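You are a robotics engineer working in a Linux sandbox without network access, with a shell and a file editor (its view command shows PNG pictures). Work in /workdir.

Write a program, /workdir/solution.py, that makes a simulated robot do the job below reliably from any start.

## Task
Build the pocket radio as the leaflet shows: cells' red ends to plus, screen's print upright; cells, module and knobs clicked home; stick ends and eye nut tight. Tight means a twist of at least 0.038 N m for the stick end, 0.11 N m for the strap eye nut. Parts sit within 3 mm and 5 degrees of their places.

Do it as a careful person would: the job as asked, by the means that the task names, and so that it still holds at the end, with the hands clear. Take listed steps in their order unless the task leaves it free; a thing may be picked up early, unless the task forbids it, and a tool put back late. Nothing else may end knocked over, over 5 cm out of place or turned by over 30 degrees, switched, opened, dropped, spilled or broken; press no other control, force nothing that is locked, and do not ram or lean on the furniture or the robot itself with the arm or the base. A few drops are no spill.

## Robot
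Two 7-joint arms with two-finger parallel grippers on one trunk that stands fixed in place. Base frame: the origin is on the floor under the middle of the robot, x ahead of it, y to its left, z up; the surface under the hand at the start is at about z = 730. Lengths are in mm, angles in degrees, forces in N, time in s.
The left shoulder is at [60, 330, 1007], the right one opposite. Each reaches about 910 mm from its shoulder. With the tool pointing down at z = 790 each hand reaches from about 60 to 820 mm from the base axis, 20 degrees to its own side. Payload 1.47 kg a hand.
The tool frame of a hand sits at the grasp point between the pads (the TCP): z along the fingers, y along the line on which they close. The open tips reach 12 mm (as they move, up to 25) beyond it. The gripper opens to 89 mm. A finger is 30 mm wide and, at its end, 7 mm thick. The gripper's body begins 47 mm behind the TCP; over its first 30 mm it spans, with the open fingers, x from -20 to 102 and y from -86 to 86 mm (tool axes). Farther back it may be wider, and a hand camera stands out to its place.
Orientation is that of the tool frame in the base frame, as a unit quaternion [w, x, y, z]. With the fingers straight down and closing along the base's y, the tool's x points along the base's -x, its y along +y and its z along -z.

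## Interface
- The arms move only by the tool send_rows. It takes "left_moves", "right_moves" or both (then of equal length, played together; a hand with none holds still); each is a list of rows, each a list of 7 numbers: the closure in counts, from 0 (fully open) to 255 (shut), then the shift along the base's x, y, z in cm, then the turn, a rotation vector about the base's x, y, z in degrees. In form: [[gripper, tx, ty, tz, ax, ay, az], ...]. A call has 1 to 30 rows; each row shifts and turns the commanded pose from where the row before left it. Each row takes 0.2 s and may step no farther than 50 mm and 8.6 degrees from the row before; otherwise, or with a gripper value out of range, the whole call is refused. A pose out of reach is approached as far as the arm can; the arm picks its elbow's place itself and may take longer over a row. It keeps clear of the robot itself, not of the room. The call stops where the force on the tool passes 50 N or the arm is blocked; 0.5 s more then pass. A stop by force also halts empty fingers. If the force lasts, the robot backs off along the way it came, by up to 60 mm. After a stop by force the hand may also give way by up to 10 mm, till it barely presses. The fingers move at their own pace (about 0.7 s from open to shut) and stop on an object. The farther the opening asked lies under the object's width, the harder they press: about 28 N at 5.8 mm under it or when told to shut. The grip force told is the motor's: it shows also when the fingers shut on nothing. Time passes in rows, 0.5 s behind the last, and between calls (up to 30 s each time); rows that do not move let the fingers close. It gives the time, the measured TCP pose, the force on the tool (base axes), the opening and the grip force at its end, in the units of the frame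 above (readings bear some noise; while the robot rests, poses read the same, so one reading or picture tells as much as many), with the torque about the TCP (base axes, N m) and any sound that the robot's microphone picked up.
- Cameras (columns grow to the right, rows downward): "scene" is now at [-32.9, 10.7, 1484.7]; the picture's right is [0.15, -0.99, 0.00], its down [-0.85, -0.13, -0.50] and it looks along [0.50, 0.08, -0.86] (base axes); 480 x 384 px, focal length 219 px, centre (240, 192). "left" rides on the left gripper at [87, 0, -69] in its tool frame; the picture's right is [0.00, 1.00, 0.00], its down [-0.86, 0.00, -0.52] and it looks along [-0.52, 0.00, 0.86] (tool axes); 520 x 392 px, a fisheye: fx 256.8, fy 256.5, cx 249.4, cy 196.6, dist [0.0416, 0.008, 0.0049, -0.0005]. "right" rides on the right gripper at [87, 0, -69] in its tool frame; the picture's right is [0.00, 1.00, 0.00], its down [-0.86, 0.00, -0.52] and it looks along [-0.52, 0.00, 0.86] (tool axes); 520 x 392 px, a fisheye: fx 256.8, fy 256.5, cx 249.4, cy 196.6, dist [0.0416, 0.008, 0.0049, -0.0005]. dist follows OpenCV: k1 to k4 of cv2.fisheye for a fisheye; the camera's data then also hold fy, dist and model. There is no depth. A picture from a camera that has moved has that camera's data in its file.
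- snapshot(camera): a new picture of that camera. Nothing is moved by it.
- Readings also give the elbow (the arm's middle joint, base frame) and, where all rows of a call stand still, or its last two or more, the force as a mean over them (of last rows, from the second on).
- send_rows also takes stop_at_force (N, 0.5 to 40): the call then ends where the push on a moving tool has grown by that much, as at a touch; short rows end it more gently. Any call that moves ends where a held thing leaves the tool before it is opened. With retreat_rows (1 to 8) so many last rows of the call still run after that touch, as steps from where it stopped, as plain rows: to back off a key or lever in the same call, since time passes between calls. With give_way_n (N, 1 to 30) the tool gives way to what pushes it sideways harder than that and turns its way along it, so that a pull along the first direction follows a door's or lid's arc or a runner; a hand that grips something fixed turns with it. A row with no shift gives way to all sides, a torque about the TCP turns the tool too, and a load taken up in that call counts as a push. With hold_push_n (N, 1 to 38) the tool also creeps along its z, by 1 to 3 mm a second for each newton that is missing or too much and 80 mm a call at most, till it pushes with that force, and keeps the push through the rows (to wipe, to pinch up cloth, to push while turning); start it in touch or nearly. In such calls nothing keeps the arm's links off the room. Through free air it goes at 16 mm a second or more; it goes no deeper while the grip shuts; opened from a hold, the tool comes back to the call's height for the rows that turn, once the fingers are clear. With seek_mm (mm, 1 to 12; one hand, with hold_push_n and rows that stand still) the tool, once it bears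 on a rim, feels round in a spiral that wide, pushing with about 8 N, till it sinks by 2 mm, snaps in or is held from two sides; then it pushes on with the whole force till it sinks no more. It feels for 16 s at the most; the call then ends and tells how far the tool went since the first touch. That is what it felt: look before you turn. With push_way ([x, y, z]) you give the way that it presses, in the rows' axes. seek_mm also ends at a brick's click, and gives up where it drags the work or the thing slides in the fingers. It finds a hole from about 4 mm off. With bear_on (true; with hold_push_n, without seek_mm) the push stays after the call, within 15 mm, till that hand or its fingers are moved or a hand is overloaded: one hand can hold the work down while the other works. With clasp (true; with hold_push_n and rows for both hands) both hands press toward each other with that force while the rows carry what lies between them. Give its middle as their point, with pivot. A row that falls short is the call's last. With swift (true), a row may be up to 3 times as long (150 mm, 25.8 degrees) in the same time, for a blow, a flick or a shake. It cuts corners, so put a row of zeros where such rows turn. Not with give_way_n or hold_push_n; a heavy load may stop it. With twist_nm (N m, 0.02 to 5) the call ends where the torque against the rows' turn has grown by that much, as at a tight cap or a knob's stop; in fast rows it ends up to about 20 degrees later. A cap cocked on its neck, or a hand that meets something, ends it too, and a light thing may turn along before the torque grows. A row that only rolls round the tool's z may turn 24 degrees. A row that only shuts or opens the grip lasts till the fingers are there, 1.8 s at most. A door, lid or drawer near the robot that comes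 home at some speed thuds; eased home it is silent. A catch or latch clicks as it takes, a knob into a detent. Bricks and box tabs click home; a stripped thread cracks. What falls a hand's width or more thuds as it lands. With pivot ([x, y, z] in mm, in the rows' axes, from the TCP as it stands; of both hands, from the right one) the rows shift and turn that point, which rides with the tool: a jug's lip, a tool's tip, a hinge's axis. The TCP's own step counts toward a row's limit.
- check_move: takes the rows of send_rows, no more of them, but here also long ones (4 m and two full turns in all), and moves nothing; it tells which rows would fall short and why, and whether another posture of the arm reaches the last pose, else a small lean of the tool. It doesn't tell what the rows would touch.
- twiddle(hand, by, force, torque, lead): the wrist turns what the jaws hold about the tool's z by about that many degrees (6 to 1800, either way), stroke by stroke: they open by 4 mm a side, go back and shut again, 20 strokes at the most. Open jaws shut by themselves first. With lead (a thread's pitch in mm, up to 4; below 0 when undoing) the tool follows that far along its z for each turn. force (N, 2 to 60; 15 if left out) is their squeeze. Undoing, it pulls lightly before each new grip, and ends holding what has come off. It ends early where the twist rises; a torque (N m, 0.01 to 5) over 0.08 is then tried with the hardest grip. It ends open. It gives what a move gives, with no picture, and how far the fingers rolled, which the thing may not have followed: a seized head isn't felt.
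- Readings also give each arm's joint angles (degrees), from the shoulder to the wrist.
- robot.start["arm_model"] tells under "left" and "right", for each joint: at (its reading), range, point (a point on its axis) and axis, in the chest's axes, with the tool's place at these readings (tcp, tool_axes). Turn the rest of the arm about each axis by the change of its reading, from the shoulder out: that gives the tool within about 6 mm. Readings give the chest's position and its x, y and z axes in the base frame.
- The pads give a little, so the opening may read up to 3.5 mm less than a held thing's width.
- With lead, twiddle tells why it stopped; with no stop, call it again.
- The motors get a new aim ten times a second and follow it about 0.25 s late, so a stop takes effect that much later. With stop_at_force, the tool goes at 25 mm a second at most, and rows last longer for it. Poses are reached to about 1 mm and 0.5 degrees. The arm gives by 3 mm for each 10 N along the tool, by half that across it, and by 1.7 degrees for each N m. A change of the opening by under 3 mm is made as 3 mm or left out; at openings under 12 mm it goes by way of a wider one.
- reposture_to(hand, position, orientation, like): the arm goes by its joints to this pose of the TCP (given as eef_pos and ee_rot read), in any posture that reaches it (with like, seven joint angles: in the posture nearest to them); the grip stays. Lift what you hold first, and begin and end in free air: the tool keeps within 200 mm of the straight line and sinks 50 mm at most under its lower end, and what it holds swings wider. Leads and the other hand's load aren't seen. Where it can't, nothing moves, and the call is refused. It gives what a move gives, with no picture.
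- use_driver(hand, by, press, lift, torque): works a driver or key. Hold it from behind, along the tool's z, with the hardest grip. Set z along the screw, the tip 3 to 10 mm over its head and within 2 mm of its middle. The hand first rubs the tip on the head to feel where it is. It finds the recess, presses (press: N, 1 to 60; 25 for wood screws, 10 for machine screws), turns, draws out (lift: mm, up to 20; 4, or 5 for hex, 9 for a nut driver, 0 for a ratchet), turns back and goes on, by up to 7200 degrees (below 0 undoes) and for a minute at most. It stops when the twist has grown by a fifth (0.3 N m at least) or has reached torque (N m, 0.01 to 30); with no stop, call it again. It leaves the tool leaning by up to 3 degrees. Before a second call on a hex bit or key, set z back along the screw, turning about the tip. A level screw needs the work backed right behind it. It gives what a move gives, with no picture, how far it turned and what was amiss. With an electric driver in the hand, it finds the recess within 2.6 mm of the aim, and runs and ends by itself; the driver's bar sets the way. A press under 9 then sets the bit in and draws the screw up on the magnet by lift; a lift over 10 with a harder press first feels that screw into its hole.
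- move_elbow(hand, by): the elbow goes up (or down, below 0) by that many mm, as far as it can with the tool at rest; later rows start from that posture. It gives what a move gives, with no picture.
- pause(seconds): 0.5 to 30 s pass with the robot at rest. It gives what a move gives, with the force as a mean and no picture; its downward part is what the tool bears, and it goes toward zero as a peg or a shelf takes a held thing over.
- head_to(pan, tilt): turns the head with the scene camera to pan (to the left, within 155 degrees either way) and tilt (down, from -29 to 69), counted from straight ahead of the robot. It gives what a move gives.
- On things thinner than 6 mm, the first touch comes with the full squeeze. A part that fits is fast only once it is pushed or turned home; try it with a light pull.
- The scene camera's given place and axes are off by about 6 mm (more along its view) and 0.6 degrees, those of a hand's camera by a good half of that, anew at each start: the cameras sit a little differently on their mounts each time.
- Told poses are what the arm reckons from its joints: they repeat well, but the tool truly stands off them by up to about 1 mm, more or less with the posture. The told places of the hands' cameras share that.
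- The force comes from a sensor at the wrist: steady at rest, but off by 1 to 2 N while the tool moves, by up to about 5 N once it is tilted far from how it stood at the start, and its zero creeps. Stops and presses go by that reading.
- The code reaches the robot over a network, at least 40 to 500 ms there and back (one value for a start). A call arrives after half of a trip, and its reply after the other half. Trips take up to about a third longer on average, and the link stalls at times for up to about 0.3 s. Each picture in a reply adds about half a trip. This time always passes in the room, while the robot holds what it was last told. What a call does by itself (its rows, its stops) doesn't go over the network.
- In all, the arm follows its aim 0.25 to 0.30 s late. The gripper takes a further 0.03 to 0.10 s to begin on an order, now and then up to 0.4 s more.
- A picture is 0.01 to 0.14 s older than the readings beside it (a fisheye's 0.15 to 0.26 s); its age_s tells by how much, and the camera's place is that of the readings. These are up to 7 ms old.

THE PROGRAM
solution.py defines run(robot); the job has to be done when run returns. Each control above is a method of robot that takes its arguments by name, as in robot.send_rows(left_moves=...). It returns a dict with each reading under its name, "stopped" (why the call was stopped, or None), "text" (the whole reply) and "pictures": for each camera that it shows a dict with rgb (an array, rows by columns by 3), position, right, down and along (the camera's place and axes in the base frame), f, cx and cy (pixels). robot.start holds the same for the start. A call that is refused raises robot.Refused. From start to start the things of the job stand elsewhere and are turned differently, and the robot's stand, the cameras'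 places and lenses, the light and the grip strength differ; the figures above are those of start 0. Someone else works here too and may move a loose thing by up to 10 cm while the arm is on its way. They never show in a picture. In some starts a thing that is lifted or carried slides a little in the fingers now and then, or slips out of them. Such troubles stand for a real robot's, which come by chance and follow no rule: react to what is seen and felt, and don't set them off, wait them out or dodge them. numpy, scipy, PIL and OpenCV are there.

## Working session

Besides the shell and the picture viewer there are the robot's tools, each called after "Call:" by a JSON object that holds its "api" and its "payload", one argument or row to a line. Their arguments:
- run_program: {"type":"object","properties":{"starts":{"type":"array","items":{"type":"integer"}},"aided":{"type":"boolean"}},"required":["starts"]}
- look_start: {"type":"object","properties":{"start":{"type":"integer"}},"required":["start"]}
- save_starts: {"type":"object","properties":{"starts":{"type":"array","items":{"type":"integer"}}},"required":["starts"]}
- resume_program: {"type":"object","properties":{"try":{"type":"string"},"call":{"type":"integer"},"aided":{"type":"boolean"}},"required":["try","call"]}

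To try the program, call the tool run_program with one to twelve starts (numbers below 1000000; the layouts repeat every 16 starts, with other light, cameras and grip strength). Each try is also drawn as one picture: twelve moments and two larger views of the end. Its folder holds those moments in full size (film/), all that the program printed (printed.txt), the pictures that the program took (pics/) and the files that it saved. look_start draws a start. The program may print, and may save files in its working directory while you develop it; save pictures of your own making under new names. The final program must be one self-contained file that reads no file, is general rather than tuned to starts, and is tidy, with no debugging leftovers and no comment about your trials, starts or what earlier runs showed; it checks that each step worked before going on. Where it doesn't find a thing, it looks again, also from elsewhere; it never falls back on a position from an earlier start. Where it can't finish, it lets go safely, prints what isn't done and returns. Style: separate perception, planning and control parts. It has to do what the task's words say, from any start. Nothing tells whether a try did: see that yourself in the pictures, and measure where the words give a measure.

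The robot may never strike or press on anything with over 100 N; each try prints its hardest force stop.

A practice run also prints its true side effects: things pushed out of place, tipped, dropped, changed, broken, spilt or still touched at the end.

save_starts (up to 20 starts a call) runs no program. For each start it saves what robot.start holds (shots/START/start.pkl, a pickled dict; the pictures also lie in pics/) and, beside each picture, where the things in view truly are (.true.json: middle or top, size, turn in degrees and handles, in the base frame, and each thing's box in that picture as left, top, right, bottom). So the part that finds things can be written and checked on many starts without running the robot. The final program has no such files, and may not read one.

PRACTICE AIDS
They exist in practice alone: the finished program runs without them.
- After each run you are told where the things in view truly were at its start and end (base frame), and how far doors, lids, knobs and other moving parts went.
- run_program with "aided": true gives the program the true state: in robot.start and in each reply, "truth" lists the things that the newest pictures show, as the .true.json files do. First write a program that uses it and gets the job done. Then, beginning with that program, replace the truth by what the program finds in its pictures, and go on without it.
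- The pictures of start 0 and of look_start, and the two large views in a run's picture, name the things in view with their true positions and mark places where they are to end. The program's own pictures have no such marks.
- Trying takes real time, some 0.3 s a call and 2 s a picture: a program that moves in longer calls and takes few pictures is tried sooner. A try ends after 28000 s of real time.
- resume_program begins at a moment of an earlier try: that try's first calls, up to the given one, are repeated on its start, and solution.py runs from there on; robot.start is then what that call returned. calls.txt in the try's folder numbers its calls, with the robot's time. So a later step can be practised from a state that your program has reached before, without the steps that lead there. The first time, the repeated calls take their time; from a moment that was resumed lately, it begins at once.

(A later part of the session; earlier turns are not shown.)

```bash
cd /workdir && cat src/g_arm.py src/h_grasp.py
```

```text
# ======================================================================================
# Planning
# ======================================================================================

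CRUISE_Z = 858.0
TRANSIT_Z = 890.0
TIP_LEAN = -15.0
STAND_LEAN = 69.0


def hand_at(tool, opening):
    return Thing(hand_shape(round(opening)), tool)


def line(start, end, step=40.0):
    """Poses on the straight way from one pose to the other, at most a step and a row's turn apart."""
    way = np.r_[end[:3, 3] - start[:3, 3], turn_between(start, end)]
    count = int(max(norm(way[:3]) / step, norm(way[3:]) / 8)) + 1
    return [nudged(start, way * fraction) for fraction in np.linspace(0, 1, count + 1)]


def raised(tool, height=CRUISE_Z):
    return placed(tool, (*tool[:2, 3], max(tool[2, 3], height)))


class Arm:
    """The kinematics of one arm, with the elbow up and, as far as it can be, in the plane of shoulder and hand."""

    def __init__(self, start, side):
        model = start["arm_model"][side]
        chest, tool = np.eye(4), np.eye(4)
        chest[:3] = np.transpose([*start["chest axes"], start["chest position"]])
        tool[:3] = np.transpose([*model["tool_axes"], model["tcp"]])
        self.side, self.sign = side, 1 if side == "left" else -1
        self.readings, self.tool = np.array(model["at"]), chest @ tool
        self.points, self.axes = apply(chest, model["point"]), unit(model["axis"] @ chest[:3, :3].T)
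        self.limits = np.add(model["range"], (6, -6))
        self.limits[3] = 40, 176

    def forward(self, joints):
        """The tool's pose, and a point on each joint's axis with that axis."""
        pose, points, axes = np.eye(4), [], []
        for point, axis, angle in zip(self.points, self.axes, joints - self.readings):
            points.append(apply(pose, point))
            axes.append(pose[:3, :3] @ axis)
            link = turn(axis, angle)
            pose = pose @ placed(link, point - link[:3, :3] @ point)
        return pose @ self.tool, np.array(points), np.array(axes)

    def polar(self, position):
        """The distance and the bearing of a position from the shoulder."""
        offset = (position - self.points[0])[:2]
        return norm(offset), heading(offset)

    def pose_at(self, distance, bearing, height, yaw, lean=np.zeros(3)):
        position = self.points[0, :2] + distance * turn(Z, bearing)[:2, 0]
        return shift(*position, height) @ turn(lean) @ turn(Z, yaw) @ DOWN

    def coordinates(self, tool, wrist=None):
        """What pose_at takes for this pose; the yaw is wound as far as the last joint is."""
        distance, bearing = self.polar(tool[:3, 3])
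        lean = swing(-Z, tool[:3, 2])
        usual = bearing + self.sign * (180 + (wrist or 0))
        yaw = usual + wrapped(heading(-(turn(-lean) @ tool)[:3, 0]) - usual)
        return np.r_[distance, bearing, tool[2, 3], yaw, lean]

    def wrist_angle(self, tool):
        """Roughly where the last joint stands for this pose."""
        _, bearing, _, yaw = self.coordinates(tool)[:4]
        return self.sign * (yaw - bearing) - 180

    def posture(self, tool):
        """The joint angles for a pose, or None if it is out of reach."""
        bearing = self.polar(tool[:3, 3])[1]
        wanted = np.array([-self.sign * bearing, 10, 0, 120, 0, 50, np.clip(self.wrist_angle(tool), -160, 160)])
        joints = wanted
        for count in range(70):
            pose, points, axes = self.forward(joints)
            miss = np.r_[(tool[:3, 3] - pose[:3, 3]) / 5, turn_between(pose, tool)]
            if count > 15 and norm(miss) < 0.1:
                return joints
            slopes = np.r_[np.radians(np.cross(axes, pose[:3, 3] - points).T) / 5, axes.T]
            if count > 15:
                slopes = slopes * ((joints > self.limits[:, 0]) & (joints < self.limits[:, 1]))
            back = slopes.T @ np.linalg.inv(slopes @ slopes.T + 1e-3 * np.eye(6))
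            change = back @ miss + (count < 15) * 0.3 * (np.eye(7) - back @ slopes) @ (wanted - joints)
            joints = np.clip(joints + change / max(1, np.abs(change).max() / 20), *self.limits.T)
        return None

    def path(self, start, start_wrist, end, end_wrist, step=40.0):
        """Poses a row apart that lead round the shoulder from one pose to the other."""
        first, last = self.coordinates(start, start_wrist), self.coordinates(end, end_wrist)
        span = last - first
        length = norm([span[0], np.radians(span[1]) * max(first[0], last[0]), span[2]])
        count = int(max(length / step, (abs(span[3]) + norm(span[4:])) / 8)) + 1
        return [self.pose_at(*values[:4], values[4:]) for values in np.linspace(first, last, count + 1)]


def stands(thing):
    return thing.pose[2, 2] > 0.85


def is_round(thing):
    return thing.kind.symmetry == ROUND


def fingertips_at(pose, width):
    """The tool's pose when the middle of its fingertips is at the pose."""
    return pose @ shift(z=-finger_reach(width))


def building_grasps(thing):
    """Tool poses and widths by which a standing part can go straight into the radio."""
    turns = range(0, 360, min(thing.kind.symmetry, 180))
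    return [(fingertips_at(thing.pose @ shift(*place) @ turn(Z, yaw + extra) @ DOWN, width), width)
            for place, yaw, width in thing.kind.grips for extra in turns if stands(thing)]


def level_directions(thing):
    """The level directions along which the jaws can take a part."""
    if is_round(thing) and abs(thing.pose[2, 2]) > 0.85:
        return [turn(Z, yaw)[:3, 0] for yaw in range(0, 360, 45)]
    axes = thing.pose[:3, :3].T
    first = axes[2] if abs(axes[2, 2]) < 0.85 else axes[1]
    return [turn(Z, heading(first) + yaw)[:3, 0] for yaw in range(0, 360, 90)]


def tipping_grasps(thing):
    """Grasps from which a quarter turn stands a lying part up, or lays down one that is on its head.

    The end that is to go down juts out beside the fingers, and the camera is on the other side.
    """
    if stands(thing):
        return []
    points, grasps = thing.points(), []
    low, high = points[:, 2].min(), points[:, 2].max()
    on_head = thing.pose[2, 2] < -0.85
    for way in level_directions(thing)[:None if on_head else 1]:
        width, axis = np.ptp(points @ np.cross(Z, way)), way if on_head else thing.pose[:3, 2]
        for lift in {0, max(high - low - 19, 0)}:
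            corner = np.r_[thing.middle[:2], low + lift + 11]
            corner += way * ((points @ axis).min() + 6.5 - corner @ axis) / (way @ axis)
            pose = shift(*corner) @ turn(Z, heading(way) + 180) @ turn(Y, TIP_LEAN) @ DOWN @ shift(10, 0, 5)
            grasps.append((fingertips_at(pose, width), width))
    return [grasp for grasp in grasps if grasp[1] < 70]


def closed_on(thing, tips):
    """The grasp with the jaws centred on what lies between the fingertips; None if they stay over its widest place."""
    points = thing.points()
    x, y, z = apply(inverse(tips), points).T
    beside = np.abs(x) < 14
    held, holdable = y[beside & (z < -3)], y[beside & (points[:, 2] > points[:, 2].min() + 5.5)]
    if min(len(held), len(holdable)) < 4 or not np.ptp(holdable) - 0.6 < np.ptp(held) < 70:
        return None
    low, high = np.percentile(y[beside & (z < 0)], (0, 100))
    return fingertips_at(tips @ shift(y=(low + high) / 2), high - low), high - low


def grasps_from_above(thing, yaws, leans):
    low, high = np.percentile(apply(thing.pose, thing.shape.solids[0].corners)[:, 2], (0, 100))
    heights, grasps = {max(height, low + 2) for height in (low, high - 12, high - 7)}, []
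    for way in level_directions(thing):
        most = np.clip(np.ptp(thing.points() @ way) / 2, 12, 24)
        for yaw, lean, offset, height in itertools.product(yaws, leans, (0, -0.6, 0.6, -1, 1), heights):
            tips = shift(*thing.middle[:2], height + abs(lean) / 6) @ turn(Z, heading(way) + yaw) @ shift(most * offset)
            grasps.append(closed_on(thing, tips @ DOWN @ turn(Y, lean)))
    return [grasp for grasp in grasps if grasp]


def carrying_grasps(thing):
    """Grasps that only serve to bring a part to a better place."""
    level = levelled(thing)
    return building_grasps(thing) + [(thing.pose @ level.back @ tool, width)
                                     for tool, width in grasps_from_above(level, [0], [0])]


def awkward_grasps(thing):
    """More carrying grasps, for a part that lies hemmed in or far away."""
    return grasps_from_above(thing, (0, -15, 15), (0, -15, 15))


def skewed_grasps(thing):
    """Carrying grasps in which the closing jaws turn the part a good deal."""
    return grasps_from_above(thing, (-30, 30, 45), (0, -15, 15))


def toppling_starts(thing):
    """Tool poses from which the back of a finger pushes the screen board from its side onto its bottom."""
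    if stands(thing) or thing.shape is not SCREEN:
        return []
    tips = shift(*thing.middle[:2], thing.points()[:, 2].max() - 4) @ turn(Z, heading(thing.pose[:3, 2])) @ shift(17)
    return [(fingertips_at(tips @ turn(Z, yaw) @ DOWN, 0), 0) for yaw in (90, -90)]


@dataclasses.dataclass(eq=False)
class Plan:
    """How one arm gets at a part, and to what purpose: to "build" it in, to "move" it or to "topple" it."""

    arm: Arm
    thing: Thing
    pick: np.ndarray
    width: float
    opening: float
    cost: float
    end: np.ndarray = None
    purpose: str = "move"

    def hover(self):
        """The pose from which the open fingers go straight down over the part."""
        nearest = apply(inverse(self.pick), self.thing.points())[:, 2].min()
        return self.pick @ shift(z=nearest - finger_reach(self.opening) - 10)


class Planner:
    """Chooses arm, grasp and destination. After failures it is given some chance, so that it tries other ways."""

    def __init__(self, world, arms):
        self.world, self.arms = world, arms
        self.active, self.chance, self.failed = None, 0.0, []
        self.random = np.random.default_rng(0)

    def jitter(self):
        return self.chance * self.random.random()

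    def plan(self, thing, step):
        """The best next move for a part, or None."""
        others = self.world.others(thing)
        moves = (self.moving(thing, grasps_of, step, others)
                 for grasps_of in (tipping_grasps, carrying_grasps, awkward_grasps, skewed_grasps))
        return self.building(thing, step, others) or self.toppling(thing, others) or next(filter(None, moves), None)

    def has_failed(self, plan):
        """Whether the fingers have already been put to the same places in vain."""
        offsets = [inverse(plan.pick) @ other.pick for other in self.failed if plan.opening > other.opening - 5]
        return any(norm(offset[:3, 3]) < 3 and np.abs(np.diag(offset)).min() > 0.98 for offset in offsets)

    def strain(self, arm, tool):
        """A cost for working near the limits of an arm."""
        return (max(abs(arm.polar(tool[:3, 3])[0] - 470) - 170, 0) + max(abs(arm.wrist_angle(tool)) - 140, 0)
                + 0.5 * max(-arm.sign * tool[1, 3], 0))

    def reaches(self, arm, tool):
        """Whether the arm gets to the pose from above, with its wrist clear of bench, leaflet and trunk."""
        joints = arm.posture(tool) if arm.sign * tool[1, 3] > -220 else None
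        if joints is None or arm.posture(raised(tool)) is None:
            return False
        forearm = np.linspace(*arm.forward(joints)[1][[3, 5]], 5)
        return (forearm[:, 2].min() > BOARD_Z + 100 and self.world.surroundings.clearance(forearm).min() > 55
                and norm(apply(tool, (0, 0, -250))[:2]) > 262 - self.chance / 4)

    def room(self, tool, opening, others):
        """How far the hand stays from other things; below zero if it meets one or the ground."""
        if hand_at(shift(z=1.5) @ tool, opening).gap(self.world.floor, 2) < 1.8:
            return -1.0
        return hand_at(tool, opening).gap([self.world.surroundings, *self.world.near(tool[:3, 3], others, 130)], 8)

    def picks(self, thing, grasps, others, arms):
        """The plans for taking a part that have room and are within reach, the best first."""
        plans = []
        for tool, width in grasps:
            for margin in (14, 10, 7):
                plan = Plan(None, thing, tool, width, width + margin, 0)
                room = -1 if self.has_failed(plan) else self.room(tool, plan.opening, others)
                if room > 1.5 and min(self.room(tool, width, others), self.room(plan.hover(), plan.opening, others)) > 1:
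                    tip = apply(tool, (0, 0, finger_reach(width))) - thing.middle
                    cost = (12 * (14 - margin) + 12 * (8 - room) + 2 * norm(tip[:2]) + 10 * tip[2]
                            + 2 * norm(swing(-Z, tool[:3, 2])))
                    plans += [dataclasses.replace(plan, arm=arm, cost=cost + self.strain(arm, tool) + self.jitter()
                                                  + 30 * (arm is not self.active)) for arm in arms]
                    break
        return (plan for plan in sorted(plans, key=lambda plan: plan.cost) if self.reaches(plan.arm, plan.pick))

    def leads(self, plan, end):
        """Whether the arm gets from the pick to the end pose, past the leaflet."""
        arm = plan.arm
        if not self.reaches(arm, end):
            return False
        path = arm.path(raised(plan.pick), arm.posture(plan.pick)[6], raised(end), arm.posture(end)[6])
        return all(hand_at(tool, plan.width).gap([self.world.surroundings], 5) > 2 for tool in path[::2])

    def builders(self, step):
        """The arms that can work at the step's seat."""
        tip = self.world.seat(step) @ shift(*step.kind.grips[0][0])
        return [arm for arm in self.arms if arm.polar(tip[:3, 3])[0] < 709 and arm.sign * tip[1, 3] > -220]

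    def building(self, thing, step, others):
        """A plan that takes the part straight to its seat."""
        for plan in self.picks(thing, building_grasps(thing), others, self.builders(step)):
            ends = [end for end, width in building_grasps(thing.at(self.world.seat(step)))
                    if width == plan.width and self.same_hold(plan, thing.at(self.world.seat(step)), end)]
            wrist = plan.arm.wrist_angle
            ends.sort(key=lambda end: self.strain(plan.arm, end) + 0.1 * abs(wrist(end) - wrist(plan.pick)) + self.jitter())
            for end in ends:
                if hand_at(end, plan.opening).gap([self.world.surroundings], 5) > 2 and self.leads(plan, end):
                    return dataclasses.replace(plan, end=end, purpose="build")
        return None

    @staticmethod
    def same_hold(plan, seated, end):
        """Whether the part, held as in the plan, lies rightly in its seat with the fingers where they have room."""
        carried = seated.back @ end @ inverse(plan.pick) @ plan.thing.pose
        closing = (seated.back @ end)[:3, 1]
        return (norm(carried[:3, 3]) < 1 and abs(wrapped(heading(carried[:3, 1]) - 90, seated.kind.symmetry)) < 2
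                and (is_round(seated) or any(abs(closing @ turn(Z, yaw)[:3, 1]) > 0.99 for _, yaw, _ in seated.kind.grips)))

    def toppled(self, thing):
        """The part as it lies once it is pushed over."""
        up = thing.pose[:3, 2]
        return self.world.on_ground(thing.at(turn(swing(up, Z)) @ thing.pose), thing.middle - 23 * up)

    def toppling(self, thing, others):
        """A plan that pushes the part over, if there is level room for it to fall."""
        for plan in self.picks(thing, toppling_starts(thing), others, self.arms):
            end, landed = shift(*3 * Z - 22 * unit(thing.pose[:3, 2] * (1, 1, 0))) @ plan.pick, self.toppled(thing)
            if (self.room(end, plan.opening, others) > 2 and landed.gap([self.world.jig, *others], 5) > 3
                    and landed.middle[2] < thing.middle[2] + 4 and abs(thing.pose[2, 2]) < 0.3):
                return dataclasses.replace(plan, end=end, purpose="topple")
        return None

    def moving(self, thing, grasps_of, step, others):
        """A plan that sets the part down where the next move is possible."""
        tipping = grasps_of is tipping_grasps
        for plan in itertools.islice(self.picks(thing, grasps_of(thing), others, self.arms), 4):
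            for spot in self.spots(plan, step, others):
                for end, landed in self.set_downs(plan, spot, tipping):
                    if (landed.gap([self.world.jig, *others], 9) > 8 and self.room(end, plan.opening, others) > 4
                            and self.leads(plan, end) and self.leads_on(landed, step, others)):
                        return dataclasses.replace(plan, end=end)
        return None

    def leads_on(self, thing, step, others):
        if stands(thing):
            return self.building(thing, step, others) is not None
        return any(self.picks(thing, tipping_grasps(thing), others, self.arms)) or bool(self.toppling(thing, others))

    def spots(self, plan, step, others):
        """Some free places on the board that both the carrying and a building arm reach, the best first."""
        world, radius = self.world, plan.thing.shape.radius
        local = np.array([(x, y, 1.5) for x in range(-160, 91, 15) for y in range(-290, 291, 15)])
        spots = apply(world.site, local)
        room = np.min([thing.clearance(spots * (1, 1, 0) + (0, 0, z)) for thing in [world.jig, world.strips, *others]
                       for z in (BOARD_Z + 1.5, BOARD_Z + 6)], 0, initial=radius + 35,
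                      where=np.arange(2 * len(others) + 4)[:, None] != 3)
        room = np.minimum(room, 15 + (np.array([150, 320]) - np.abs(local[:, :2] + (35, 0))).min(1))
        stretch = [np.maximum(np.abs(norm((spots - arm.points[0])[:, :2]) - 460) - 120, 0)
                   + np.maximum(-arm.sign * spots[:, 1] - 100, 0) for arm in [plan.arm, *self.builders(step)]]
        cost = (stretch[0] + np.min(stretch[1:], 0, initial=1e3) - 6 * room + 0.1 * norm(spots - plan.thing.middle)
                + self.chance * self.random.random(len(spots)))
        chosen = []
        for spot in spots[cost.argsort()]:
            if len(chosen) < 8 and all(norm(spot - other) > 40 for other in chosen):
                chosen.append(spot)
        return chosen

    def set_downs(self, plan, spot, tipping):
        """Tool poses that set the held part on the spot, each with the part as it will then lie."""
        arm, thing = plan.arm, plan.thing
        held = inverse(plan.pick) @ thing.pose
        if tipping:
            bearing = arm.polar(spot)[1]
            poses = [turn(Z, bearing + arm.sign * yaw) @ turn(Y, STAND_LEAN) @ DOWN @ held for yaw in (88, 72, 105)]
        else:
            square = heading(level_directions(thing)[0])
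            yaws = sorted(np.arange(0, 360, 30) - square, key=lambda yaw: abs(wrapped(yaw)) + self.jitter())
            attitudes = [levelled(thing).pose] + [thing.pose] * (not is_level(thing))
            poses = [turn(Z, yaw) @ attitude for attitude in attitudes for yaw in yaws]
        for pose in poses:
            lowered = self.world.on_ground(thing.at(pose), spot)
            yield lowered.pose @ inverse(held), self.world.dropped(lowered)

    def looker(self, thing, step):
        """The arm that should look at a part: the one that is likely to take it."""
        plan = self.plan(thing, step)
        return plan.arm if plan else min(self.arms, key=lambda arm: arm.polar(thing.middle)[0])

    def look_pose(self, arm, place, height, twist, lean=0.0):
        """A pose over the place, or as near to it as the arm gets, with the camera turned by the twist."""
        distance, bearing = arm.polar(place)
        for most in range(700, 560, -20):
            tool = arm.pose_at(np.clip(distance, 250, most), bearing, height, bearing + arm.sign * twist) @ turn(Y, lean)
            if arm.posture(tool) is not None and hand_at(tool, WIDEST).gap([self.world.surroundings], 5) > 2:
                break
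        return tool

    def face_look_pose(self, arm, thing):
        """A pose from which the camera sees the part's telling face from low down, or None."""
        face = telling_face(thing)
        for distance in (52, 75, 100):
            tool = shift(*face[:3, 3]) @ turn(Z, heading(-face[:3, 2])) @ turn(Y, TIP_LEAN) @ DOWN @ shift(z=-distance)
            if self.room(tool, WIDEST, self.world.radio + self.world.loose) > 4 and self.reaches(arm, tool):
                return tool
        return None

    def survey_poses(self, arm):
        """Poses from which the camera covers the arm's half of the work area."""
        for x, y in ((30, 110), (-130, 110), (-130, 330), (30, 330)):
            place = apply(self.world.site, (x, arm.sign * y, 0)) + self.chance * self.random.uniform(-0.3, 0.3, 3)
            yield self.look_pose(arm, place, 895, 20 + 0.3 * self.jitter(), 15)


def seated(thing, seat):
    """The pose in the seat that is nearest to the part's, where its symmetry leaves a choice."""
    period = 1e-6 if is_round(thing) else thing.kind.symmetry
    level = nudged(thing.pose, np.r_[0, 0, 0, swing(thing.pose[:3, 2], seat[:3, 2])])
    yaw = heading((inverse(seat) @ level)[:3, 0])
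    return seat @ turn(Z, yaw - wrapped(yaw, period))


def misfit(thing, seat):
    """How far a part is beside and above its seat, and by what angle it is turned out of it."""
    offset = thing.pose[:3, 3] - seat[:3, 3]
    return norm(offset[:2]), offset[2], norm(turn_between(seated(thing, seat), thing.pose))
```

```bash
cd /workdir && cat src/i_hand.py
```

```text
# ======================================================================================
# Control
# ======================================================================================

class Trouble(Exception):
    """Something didn't go as planned; looking again and trying anew may mend it."""


def closure_for(opening):
    return float(np.clip(255 * (1 - opening / WIDEST), 0, 255))


class Hand:
    """One arm with its gripper and its camera. Every move is reckoned from the measured pose."""

    def __init__(self, robot, side):
        self.robot, self.side, self.arm = robot, side, Arm(robot.start, side)
        self.mount, self.offset = CAMERA_IN_TOOL, np.zeros(3)
        self.reply, self.clicked = robot.start, False
        self.closure, self.held_width = 0.0, None

    def read(self, name):
        return self.reply[f"{self.side}_{name}"]

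    def pose(self):
        pose = shift(*self.offset + self.read("eef_pos"))
        pose[:3, :3] = Rotation.from_quat(np.roll(self.read("ee_rot"), -1)).as_matrix()
        return pose

    def view(self):
        picture = self.robot.snapshot(camera=self.side)["pictures"][self.side]
        return View(picture, self.pose()[:3, 3], self.read("grip_width"), self.mount)

    def call(self, control, **arguments):
        """Runs one of the robot's controls and tells why it stopped early, if it did."""
        try:
            self.reply = control(**arguments)
        except self.robot.Refused as refusal:
            raise Trouble(f"the robot refused a move ({refusal})") from None
        self.clicked |= any(sound in (self.reply.get("heard") or "") for sound in ("snap", "click"))
        if self.held_width and self.read("grip_width") < 0.6 * self.held_width:
            self.held_width = None
            raise Trouble("the part slipped out of the fingers")
        return self.reply["stopped"]

    def follow(self, poses, **options):
        """Goes through the poses, a row for each, and comes to rest."""
        rows = np.array([[self.closure, *(end - start)[:3, 3] / 10, *turn_between(start, end)]
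                         for start, end in zip(poses, [*poses[1:], poses[-1]])])
        for first in range(0, len(rows), 30):
            stop = self.call(self.robot.send_rows, **{f"{self.side}_moves": rows[first:first + 30].tolist()}, **options)
            if stop:
                return stop
        return None

    def go(self, poses):
        """Follows a way that ought to be free."""
        stop = self.follow(poses)
        if not self.is_at(poses[-1], 6, 3):
            raise Trouble(f"the arm didn't get all the way ({stop or 'it fell short'})")

    def is_at(self, target, distance, angle):
        pose = self.pose()
        return norm((target - pose)[:3, 3]) < distance and norm(turn_between(pose, target)) < angle

    def move(self, target):
        if not self.is_at(target, 1, 0.5):
            self.go(line(self.pose(), target))

    def align(self, target):
        """Goes to the pose as exactly as the arm can."""
        for _ in range(4):
            if not self.is_at(target, 0.45, 0.4):
                self.go(line(self.pose(), target))

    def roll(self, angle):
        """Turns the upright tool about the vertical."""
        count = int(abs(angle) / 23) + 1
        self.go([self.pose() @ turn(Z, -part) for part in np.linspace(0, angle, count + 1)])

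    def swing_to(self, target):
        """Goes up, round the shoulder and down again to the target."""
        start, joints = self.pose(), self.arm.posture(target)
        wrist = self.arm.wrist_angle(target) if joints is None else joints[6]
        over = self.arm.path(raised(start), self.read("joint angles")[6], raised(target), wrist)
        self.go(line(start, over[0])[:-1] + over + line(over[-1], target)[1:])

    def reposture_to(self, target):
        """Goes up, over the target by the joints into the arm's best posture, and down again."""
        over = raised(target, TRANSIT_Z)
        joints = self.arm.posture(over)
        self.follow(line(self.pose(), raised(self.pose(), TRANSIT_Z)))
        if joints is None or self.pose()[2, 3] < CRUISE_Z - 3:
            raise Trouble("the arm found no way")
        self.call(self.robot.reposture_to, hand=self.side, position=(over[:3, 3] - self.offset).tolist(),
                  orientation=np.roll(Rotation.from_matrix(over[:3, :3]).as_quat(), 1).tolist(), like=joints.tolist())
        self.move(target)

    def travel(self, target):
        """Goes to the target over all that lies on the bench: by rows with a load or if it is near, else by joints."""
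        joints, held = self.arm.posture(raised(target)), self.held_width
        near = joints is None or np.abs(joints - self.read("joint angles")).max() < 25
        first, second = (self.swing_to, self.reposture_to)[::1 if held or near else -1]
        try:
            first(target)
        except Trouble:
            if held != self.held_width:
                raise
            second(target)

    def park(self):
        self.travel(self.arm.pose_at(310, 38 * self.arm.sign, 980, 120 * self.arm.sign))

    def feel(self, target, force, stretch=100.0):
        """Goes slowly and straight to the target, and tells whether it was stopped by a touch."""
        for waypoint in line(self.pose(), target, stretch)[1:]:
            if self.follow(line(self.pose(), waypoint, 2.5), stop_at_force=force):
                return True
        if not self.is_at(target, 4, 3):
            raise Trouble("the arm fell short")
        return False

    def press(self, force, **options):
        """Pushes along the tool, then eases off."""
        self.follow([self.pose()] * 8, hold_push_n=force, **options)
        self.follow([self.pose()] * 5, hold_push_n=1.5)

    def rub(self, radius):
        """Presses lightly while it goes round in a widening circle."""
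        steps = [radius * min(k / 8, 1) * turn(Z, 45 * k)[:3, 0] for k in range(17)] + [np.zeros(3)] * 3
        self.follow([shift(*step) @ self.pose() for step in steps], hold_push_n=3)

    def open(self, opening):
        self.held_width = None
        if closure_for(opening) != self.closure:
            self.closure = closure_for(opening)
            self.follow([self.pose()])

    def grip(self, least, most):
        """Shuts the fingers and tells whether they hold something of such a width."""
        self.open(0)
        if least < self.read("grip_width") < most:
            self.held_width = self.read("grip_width")
        return bool(self.held_width)

    def twiddle(self, pitch, torque):
        """Screws the held part on; tells how far the fingers rolled and whether the twist was reached."""
        self.held_width = None
        stop = self.call(self.robot.twiddle, hand=self.side, by=540, force=15, lead=pitch, torque=torque)
        self.closure = closure_for(self.read("grip_width"))
        if stop and "twist" not in stop:
            raise Trouble(f"the part couldn't be turned ({stop})")
        return self.reply["fingers rolled"], bool(stop)
```

```bash
cd /workdir && cat src/j_job.py; cat dev/log.py dev/drop.py
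```

```text
class Builder:
    """Does the job, one hand at a time."""

    def __init__(self, robot):
        self.robot = robot
        self.hands = {side: Hand(robot, side) for side in ("right", "left")}
        self.hand = self.world = self.planner = None
        self.step = self.plan = self.held = None

    # ----- Getting to know the workplace

    def set_site(self, shell):
        self.world = World(shell)
        self.planner = Planner(self.world, [hand.arm for hand in self.hands.values()])

    def use(self, arm):
        """Makes this arm the working one; the other one gets out of the way."""
        if self.hand and self.hand.arm is not arm:
            self.hand.park()
        self.hand, self.planner.active = self.hands[arm.side], arm

    def view(self):
        view = self.hand.view()
        view.balance(self.world.site)
        return view

    def start(self):
        """Finds the back shell, fits both hands' cameras on it and takes stock of the parts."""
        for hand in self.hands.values():
            hand.open(WIDEST)
            hand.park()
        self.set_site(self.spot_shell())
        views = []
        for hand in self.hands.values():
            self.use(hand.arm)
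            shell = self.fit_camera()
            if views:
                hand.offset = (self.world.site - shell)[:3, 3]
            else:
                self.set_site(shell)
            views += self.overview(hand.arm)
        self.world.search(views, apply(self.world.site, WORK_AREA[0]), WORK_AREA[1])

    def spot_shell(self):
        for pan, tilt in ((0, 58), (15, 50), (-15, 50), (0, 66), (0, 40)):
            self.robot.head_to(pan=pan, tilt=tilt)
            view = View(self.robot.snapshot(camera="scene")["pictures"]["scene"])
            shell, score = find_shell(view, shift(500, 0, BOARD_Z), (300, 350))
            if score > 0.45:
                return shell
        raise Trouble("the back shell wasn't found")

    def fit_camera(self):
        """Fits the working hand's camera on the back shell's floor marks, and returns the shell's pose."""
        hand, shell = self.hand, self.world.site
        for height, twist in ((914, 30), (940, 45), (900, 15)):
            hand.travel(self.planner.look_pose(hand.arm, shell[:3, 3], height, twist))
            views = [hand.view()]
            shell, score = find_shell(views[0], shell, (60, 60))
            if score > 0.45:
                hand.move(self.planner.look_pose(hand.arm, shell[:3, 3], height - 70, twist))
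                views.append(hand.view())
                for _ in range(3):
                    hand.roll(95 * hand.arm.sign)
                    views.append(hand.view())
                mount, fitted, marks = calibrate(views, shell)
                if marks >= 12:
                    hand.mount = mount
                    return fitted
        raise Trouble(f"the {hand.side} hand's camera couldn't make out the back shell")

    def overview(self, arm):
        self.use(arm)
        self.hand.open(WIDEST)
        views = []
        for pose in self.planner.survey_poses(arm):
            self.hand.travel(pose)
            views.append(self.view())
        return views

    def look_at(self, thing):
        """Two close views of a part, from different sides."""
        hand, height = self.hand, max(838, 780 + thing.shape.radius, thing.middle[2] + 65)
        hand.travel(self.planner.look_pose(hand.arm, thing.middle, height, 20 + 0.6 * self.planner.jitter()))
        hand.open(WIDEST)
        views = [self.view()]
        hand.roll(80 * hand.arm.sign)
        return views + [self.view()]

    # ----- Finding the next part

    def choices(self):
        """The known parts that could serve the step, the handiest first."""
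        def cost(thing):
            plan = self.planner.plan(thing, self.step)
            return plan.cost - 500 * (plan.purpose == "build") - 300 * thing.score if plan else 1e4 - thing.score

        things = [thing for thing in self.world.loose if thing.kind is self.step.kind]
        return sorted(things, key=lambda thing: (not self.is_caught(thing), cost(thing)))

    def search_everywhere(self):
        world = self.world
        arms = sorted(self.planner.arms, key=lambda arm: arm is not self.planner.active)
        views = [view for arm in arms for view in self.overview(arm)]
        for ghosts in (world.ghosts, []):
            if not self.choices():
                world.ghosts = ghosts
                world.search(views, apply(world.site, WORK_AREA[0]), WORK_AREA[1])
        if not self.choices():
            world.lenience = min(world.lenience + 0.04, 0.16)
            raise Trouble("the part wasn't found")

    def locate(self):
        """A part for the step, freshly seen from close by."""
        world, kind = self.world, self.step.kind
        if not self.choices():
            self.search_everywhere()
        suspect = self.choices()[0]
        for _ in range(2):
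            self.use(self.planner.looker(suspect, self.step))
            views, before = self.look_at(suspect), list(world.loose)
            if world.strayed and world.near(suspect.middle, world.radio[:1], 30):
                world.track(views, [suspect])
            world.review(views, suspect)
            found = [thing for thing in world.loose if thing.kind is kind and thing not in before]
            if not found:
                world.ghosts.append(suspect)
                raise Trouble("the part isn't where it was expected")
            thing = min(found, key=lambda thing: norm(thing.middle - suspect.middle))
            if norm(thing.middle - suspect.middle) < 40:
                break
            suspect = thing
        world.allow_for(thing)
        if kind.bore or kind.ribbed:
            world.loose.remove(thing)
            try:
                thing = self.right_way_up(thing, views)
            finally:
                world.loose.append(thing)
        return thing

    def right_way_up(self, thing, views):
        """Of the poses that share the part's outline, the one that its ribs or its bore bear out."""
        options, marks = lookalikes(thing), []
        for option in options:
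            mark = max(filter(None, (marking(option, view) for view in views)), default=None)
            if abs(telling_face(option)[2, 2]) < 0.6 and (mark or 0) < 2:
                pose = self.planner.face_look_pose(self.hand.arm, option)
                if pose is not None:
                    self.hand.travel(pose)
                    view = self.view()
                    closer = marking(settle(option, [*views, view], self.world.radio + self.world.loose), view)
                    mark = max(filter(None, (mark, closer)), default=None)
            marks.append(1.0 if mark is None else mark)
            if marks[-1] > 2:
                break
        return options[int(np.argmax(marks))]

    # ----- Handling a part

    def approach(self, plan):
        """Looks once more from right above, then lowers the open fingers to the part; returns the pose aimed at."""
        self.use(plan.arm)
        hand = self.hand
        hand.travel(plan.hover())
        hand.open(plan.opening)
        fit = settle(plan.thing, [self.view()], self.world.others(plan.thing), 2.0)
        if fit.score < plan.thing.kind.sure - 0.12 or norm(fit.middle - plan.thing.middle) > 5:
            raise Trouble("the part is no longer in its place")
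        pick = shift(*(fit.middle - plan.thing.middle) * (1, 1, 0)) @ plan.pick
        hand.move(pick @ inverse(plan.pick) @ plan.hover())
        if not hand.feel(pick, 4):
            hand.align(pick)
        elif hand.is_at(pick, 3, 3):
            hand.move(hand.pose() @ shift(z=-1.5))
        else:
            self.planner.failed.append(plan)
            raise Trouble("the fingers met something beside the part")
        return pick

    def take(self, plan):
        world, pick, hand = self.world, self.approach(plan), self.hand
        if not hand.grip(plan.width - 4.5 if plan.purpose == "build" else 0.75 * plan.width - 1.5, plan.width + 3):
            self.planner.failed.append(plan)
            if hand.read("grip_width") < 0.5 * plan.width:
                world.loose.remove(plan.thing)
                world.ghosts.append(plan.thing)
            raise Trouble(f"the fingers closed to {hand.read('grip_width')} mm instead of {plan.width:.0f}")
        x, _, z = (inverse(hand.pose()) @ pick)[:3, 3]
        self.plan, self.held = plan, plan.thing.at(shift(x, 0, z) @ inverse(plan.pick) @ plan.thing.pose)
        world.loose.remove(plan.thing)

    def topple(self, plan):
        pick, hand = self.approach(plan), self.hand
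        hand.feel(pick @ inverse(plan.pick) @ plan.end, 6)
        hand.move(raised(hand.pose()))
        self.world.loose.remove(plan.thing)
        self.world.loose.append(self.planner.toppled(plan.thing))

    def carried(self):
        return self.held.at(self.hand.pose() @ self.held.pose)

    def check_hold(self, view):
        """Finds how the part really sits in the fingers, since it may have slid."""
        fit = fit_in_hand(self.carried(), view)
        if fit.score > 0.35:
            self.held = fit.at(inverse(view.tool) @ fit.pose)

    def lift(self):
        """Raises the held part clear of its surroundings."""
        if self.is_fast(self.carried()) or self.hand.feel(shift(z=10) @ self.hand.pose(), 15):
            self.world.loose.append(self.let_go())
            raise Trouble("the part doesn't come free")

    def let_go(self, margin=None):
        """Opens the fingers just enough and takes the hand away; returns the part as it was left."""
        hand, thing = self.hand, self.carried()
        self.held = None
        hand.open(self.plan.opening if margin is None else self.plan.width + margin)
        hand.move(raised(hand.pose()))
        return thing

    def set_down(self, end):
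        """Brings the held part over the end pose and lowers it until it stands."""
        hand = self.hand
        hand.travel(shift(z=22) @ end)
        hand.feel(shift(z=-10) @ end, 3)
        self.world.loose.append(self.world.dropped(self.let_go()))

    # ----- Putting a part in

    def seat(self):
        return self.world.seat(self.step)

    def height(self):
        return misfit(self.carried(), self.seat())[1]

    def is_caught(self, thing):
        """Whether the part is so deep in its seat that the seat guides it."""
        aside, above, askew = misfit(thing, self.seat())
        return aside < 4.5 and above < self.step.caught and askew < 8

    def has_clicked(self):
        return any(hand.clicked for hand in self.hands.values())

    def is_fast(self, thing):
        """Whether the part hangs on the radio, so that the radio would come along if it were lifted."""
        return misfit(thing, self.seat())[0] < 12 and (self.has_clicked() or self.step.thread and self.is_caught(thing))

    def aim(self):
        """The tool's pose that brings the held part into its seat, as the camera sees both now."""
        view = self.view()
        self.check_hold(view)
        self.world.track([view], [self.carried()])
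        end = seated(self.carried(), self.seat()) @ self.held.back
        if norm(swing(end[:3, 2], -Z)) > 9:
            raise Trouble("the part hangs askew in the fingers")
        return end

    def enter(self):
        """Lowers the held part until its seat guides it; where it catches on the rim, it feels around."""
        hand, step = self.hand, self.step
        over = shift(z=step.rim + 10)
        hand.travel(over @ self.plan.end)
        for radius in (1.5, 2.2, 2.2, 2.6, 3):
            end = self.aim()
            hand.align(shift(z=step.rim + 3) @ end)
            hand.feel(shift(z=-2.5) @ end, 3, stretch=7)
            if self.height() > step.caught:
                hand.rub(radius)
            if self.height() > step.caught and (is_round(self.held) or radius == 3):
                hand.press(8, seek_mm=4)
            if self.height() > step.caught:
                self.check_hold(self.view())
            if self.height() < step.caught or self.has_clicked():
                return
            hand.move(placed(hand.pose(), (*hand.pose()[:2, 3], (over @ end)[2, 3])))
        raise Trouble("the part didn't go into its seat")

    def click(self):
        for force in (self.step.push, self.step.push + 8):
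            self.hand.press(force)
            if self.has_clicked():
                return
        raise Trouble("the part didn't click home")

    def screw(self):
        """Turns the part down its thread, with the fingers following it, until it is tight at two tries in a row."""
        hand, (pitch, torque) = self.hand, self.step.thread
        height = max(self.height(), 0)
        tips = self.seat() @ shift(*self.step.kind.grips[0][0])
        for _ in range(8):
            rolled, tight = hand.twiddle(pitch, torque)
            height = max(height - pitch * rolled / 360, 0)
            tool = fingertips_at(shift(z=height) @ tips @ turn(Z, heading(-hand.pose()[:3, 0])) @ DOWN, self.plan.width)
            self.held = self.held.at(inverse(tool) @ shift(z=height) @ self.seat())
            if tight and rolled < 45:
                return
            hand.move(tool)
        raise Trouble("the part didn't get tight")

    def confirm(self, thing):
        """Looks whether the part sits in its place, and from then on counts it as a piece of the radio."""
        world, views = self.world, self.look_at(thing)
        covers = thing.shape is FACE_SHELL
        if not covers:
            world.track(views, [thing])
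        thing = thing.at(seated(thing, self.seat()))
        fit = refine(thing, views, thing.pose, (2, 2, 2, 3, 3, 3), [] if covers else world.radio)
        aside, above, _ = misfit(fit, self.seat())
        if fit.score < 0.25 or np.hypot(aside, above) > 4:
            world.loose.append(fit)
            raise Trouble("the part isn't seen in its place")
        world.radio.append(thing)

    def put_in(self):
        if not self.is_caught(self.carried()):
            self.lift()
            self.enter()
        self.world.strayed = True
        if self.step.push:
            self.click()
        if self.step.thread:
            self.screw()
        self.confirm(self.let_go(8))

    def is_home(self, thing):
        """Whether a part that lies in its seat needs nothing more."""
        aside, above, askew = misfit(thing, self.seat())
        return aside < 2.5 and above < 2 and askew < 4 and not self.step.thread and self.has_clicked() >= bool(self.step.push)

    # ----- The job

    def clear_hand(self):
        """Gets the hand empty and clear after a trouble, and notes where the part is to be looked for."""
        hand = self.hand
        if self.held and hand.held_width:
            with contextlib.suppress(Trouble):
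                self.lift()
                self.set_down(self.plan.pick)
        with contextlib.suppress(Trouble):
            if self.held:
                self.world.strayed, thing = True, self.carried()
                self.world.loose.append(thing if self.is_caught(thing) else self.world.dropped(thing))
                self.let_go(8)
            if hand.closure == 255:
                hand.open(hand.read("grip_width") + 8)
            hand.move(raised(hand.pose()))

    def advance(self):
        """Brings the step's part one move on, and tells whether it is in."""
        thing = self.locate()
        if self.is_home(thing):
            self.world.loose.remove(thing)
            self.confirm(thing)
            return True
        if not self.is_fast(thing):
            for hand in self.hands.values():
                hand.clicked = False
        plan = self.planner.plan(thing, self.step)
        if plan is None:
            self.planner.failed = []
            raise Trouble("the part lies where it can't be gripped")
        if plan.purpose == "topple":
            self.topple(plan)
            return False
        self.take(plan)
        if plan.purpose == "move":
            self.lift()
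            self.set_down(plan.end)
            return False
        self.put_in()
        return True

    def build(self, step):
        self.step, self.planner.chance, self.planner.failed = step, 0.0, []
        self.world.expect(step.kind)
        for _ in range(25):
            try:
                if self.advance():
                    return
            except Trouble as trouble:
                print(f"{step.name}: {trouble}.")
                self.planner.chance = min(self.planner.chance + 30, 150)
                self.clear_hand()
        raise Trouble(f"the {step.name} couldn't be put in")


def run(robot):
    builder, remaining = Builder(robot), list(STEPS)
    try:
        builder.start()
        while remaining:
            builder.build(remaining[0])
            remaining.pop(0)
        print("The radio is built.")
    except Trouble as trouble:
        print(f"Stopped, as {trouble}. Not done: {', '.join(step.name for step in remaining)}.")
    if builder.hand:
        with contextlib.suppress(Trouble):
            builder.hand.park()


# ---- development only: logging
import pickle as _pk, time as _tm, functools as _ft, sys as _sys
np.set_printoptions(linewidth=200, suppress=True, precision=1)
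_L = open('log.txt', 'a', buffering=1); _S = {'n': 0, 'truth': None, 'clock': 0, 'calls': 0}
_TN = {'cell':'lithium cell','face shell':'radio face shell','knob':'trim knob','eye nut':'strap eye nut'}
def _log(*a): print('%.0f #%d' % (_S['clock'], _S['calls']), *a, file=_L)
def _tilt(p): return np.degrees(np.arccos(np.clip(p[2, 2], -1, 1)))
def _th(t):
    s = '%s %s y%.0f t%.0f sc%.2f' % (t.kind.name if t.kind else 'shell', t.middle, heading(t.pose[:3, 2] if abs(t.pose[2,2]) < .8 else t.pose[:3, 0]), _tilt(t.pose), t.score)
    T = [u for u in _S['truth'] or [] if t.kind and u['name'] == _TN.get(t.kind.name, t.kind.name)]
    if T:
        u = min(T, key=lambda u: norm(np.array(u['centre']) - t.middle)); s += ' | err %s y%s t%s' % (t.middle - u['centre'], u['yaw'], u['tilt'])
    return s
class _Rec:
    def __init__(s, robot): s._r = robot; s.start = robot.start; s.Refused = robot.Refused; s._last = robot.start
    def __getattr__(s, k):
        f = getattr(s._r, k)
        def call(**a):
            try: r = f(**a)
            except s.Refused as e: _log('   REFUSED', k, e); raise
            _S['calls'] += 1
            if k == 'snapshot':
                _S['n'] += 1; h = a['camera']; _S['truth'] = r.get('truth'); B = _S['B']
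                who = '-'.join(_sys._getframe(i).f_code.co_name for i in (4, 3)).replace('-view', '').replace('wrapper-', '')
                H = B.hands.get(h)
                _pk.dump({'pic': r['pictures'][h], 'truth': r.get('truth'), 'hand': h, 'state': {k: v for k, v in s._last.items() if k not in ('pictures', 'truth', 'text')},
                          'mount': H and H.mount, 'offset': H and H.offset, 'site': B.world and B.world.site, 'held': B.held and (B.held.kind.name, B.held.pose),
                          'radio': B.world and [(t.kind and t.kind.name, t.pose) for t in B.world.radio], 'loose': B.world and [(t.kind.name, t.pose, t.score) for t in B.world.loose]},
                         open(f"snap_{_S['n']:03d}_{h}_{who}.pkl", 'wb'))
            else:
                s._last = r; _S['clock'] = r['clock']
                h = a.get('hand') or ('left' if 'left_moves' in a else 'right')
                opts = {x: v for x, v in a.items() if x in ('stop_at_force', 'hold_push_n', 'seek_mm', 'torque', 'push_way')}
                if r.get('stopped') or r.get('heard') or 'hold_push_n' in a or k == 'twiddle':
                    _log('     ', k[:4], *opts.values(), 'at', r[h + '_eef_pos'], 'F', r[h + '_wrist_force'], 'T', r[h + '_wrist_torque'], 'w', r[h + '_grip_width'], r.get('heard') or '', r.get('fingers rolled', ''),
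                         str(r.get('stopped') or '').replace('the force on the tool changed by as much as was asked; the commanded pose now lies on the row\'s line, as far along as the tool got', 'TOUCH')[:150])
            return r
        return call
def _wrap(owner, name, after):
    f = owner[name] if isinstance(owner, dict) else getattr(owner, name)
    @_ft.wraps(f)
    def wrapper(*a, **k):
        r = f(*a, **k); after(r, *a); return r
    owner.__setitem__(name, wrapper) if isinstance(owner, dict) else setattr(owner, name, wrapper)
def _refined(r, t, views, frame, *a):
    who = _sys._getframe(2).f_code.co_name
    if who not in ('settle', 'fit_in_hand', '<listcomp>'):
        d = inverse(frame) @ r.pose @ t.back @ frame
        _log('    ', who, 'p%d' % _S['n'], 'd', d[:3, 3], turn_between(np.eye(4), d), _th(r))
_wrap(globals(), 'refine', _refined)
_wrap(globals(), 'fit_in_hand', lambda r, t, v: _log('     in_hand p%d' % _S['n'], r.middle - t.middle, _th(r)))
_wrap(Builder, 'topple', lambda r, b, p: _log('    toppled'))
_wrap(globals(), 'calibrate', lambda r, *a: _log('cal', r[1][:3, 3], '%.2f' % heading(r[1][:3, 0]), r[2], (r[0] - CAMERA_IN_TOOL)[:3, 3]))
_wrap(globals(), 'find_shell', lambda r, *a: _log('shell', r[0][:2, 3], '%.2f' % r[1]))
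_wrap(globals(), 'marking', lambda r, t, v: r is not None and _log('     mark %.2f' % r, telling_face(t)[:3, 2]))
_wrap(globals(), 'settle', lambda r, t, *a: _sys._getframe(2).f_code.co_name == 'approach' and _log('    hover p%d' % _S['n'], r.middle - t.middle, _th(r)))
_wrap(World, 'search', lambda r, w, v, c, half, *a: half[1] > 200 and _log('survey', ' '.join('%s%.2f' % (t.kind.name[:2], t.score) for t in w.loose), 'lacking', [k for k, K in KINDS.items() if w.lacking(K)], 'cpu %.0f' % _tm.process_time()))
_wrap(Builder, 'locate', lambda r, b: _log(b.step.name.upper(), 'p%d' % _S['n'], _th(r)))
_bb = Builder.build
Builder.build = lambda b, s: _log('== step', s.name) or _bb(b, s)
_wrap(Builder, 'take', lambda r, b, p: _log('    took', b.hand.side, p.purpose, 'open +%.0f' % (p.opening - p.width), 'w', b.hand.held_width, 'off', (inverse(p.pick) @ b.hand.pose())[:3, 3], np.round(b.hand.read('joint angles'))))
_wrap(Builder, 'height', lambda r, b: _S.get('h') == (_S['calls'], round(r, 1)) or _S.update(h=(_S['calls'], round(r, 1))) or _log('      height %.1f' % r, (b.carried().pose - b.seat())[:2, 3]))
_wrap(Hand, 'align', lambda r, h, t: h.is_at(t, .6, .5) or _log('      align', (h.pose() - t)[:3, 3], turn_between(t, h.pose())))
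_init = Builder.__init__
def _new(b, robot): _S['B'] = b; _init(b, robot)
Builder.__init__ = _new
_ti = Trouble.__init__
def _tnew(t, m): _log('!!!', m); _ti(t, m)
Trouble.__init__ = _tnew
_run = run
def run(robot):
    _run(_Rec(robot)); _log('END cpu %.0f' % _tm.process_time())


# ---- development only: lets each part fall once, to practise the recovery
_enter = Builder.enter
_rng = np.random.default_rng(); _done = set(); _SKIP = ()
def _drop_enter(b):
    if b.step.name in _done or b.step.name in _SKIP: return _enter(b)
    _done.add(b.step.name); h = b.hand
    start, target = h.pose(), raised(b.plan.end)
    over = h.arm.path(raised(start), h.read("joint angles")[6], target, h.arm.posture(target)[6])
    mode = _rng.random() < 0.5
    k = len(over) - 1 if mode else int(_rng.integers(1, max(len(over) - 2, 2)))
    poses = line(start, over[0])[:-1] + over[:k + 1]
    if mode:
        poses += line(over[-1], shift(*_rng.uniform(-35, 35, 2)) @ over[-1])[1:]
    else:
        poses += over[k + 1:k + 2]
    _log('DROP', b.step.name, 'over radio' if mode else 'on the way', poses[-1][:3, 3])
    rows = np.array([[255., *(e - s)[:3, 3] / 10, *turn_between(s, e)] for s, e in zip(poses, [*poses[1:], poses[-1]])])
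    rows[-(1 if mode else 3):, 0] = closure_for(b.plan.width + 8)
    for i in range(0, len(rows), 30): h.call(h.robot.send_rows, **{h.side + '_moves': rows[i:i + 30].tolist()})
    h.follow([h.pose()] * 3)
    raise Trouble('injected drop not noticed')
Builder.enter = _drop_enter
_build = Builder.build
def _skip_build(b, step):
    _S['tries'] = 0
    try: _build(b, step)
    except (Trouble, KeyError):
        _log('SKIPPED', step.name); b.clear_hand()
        b.world.loose = [t for t in b.world.loose if t.kind is not step.kind or t.score > .6 and b.world.is_free(t.middle, b.world.radio)]
        b.world.radio.append(Thing(step.kind.shape, b.world.seat(step), step.kind))
Builder.build = _skip_build
_advance = Builder.advance
def _lim_advance(b):
    _S['tries'] += 1
    if _S['tries'] > 10: raise KeyError
    return _advance(b)
Builder.advance = _lim_advance
```

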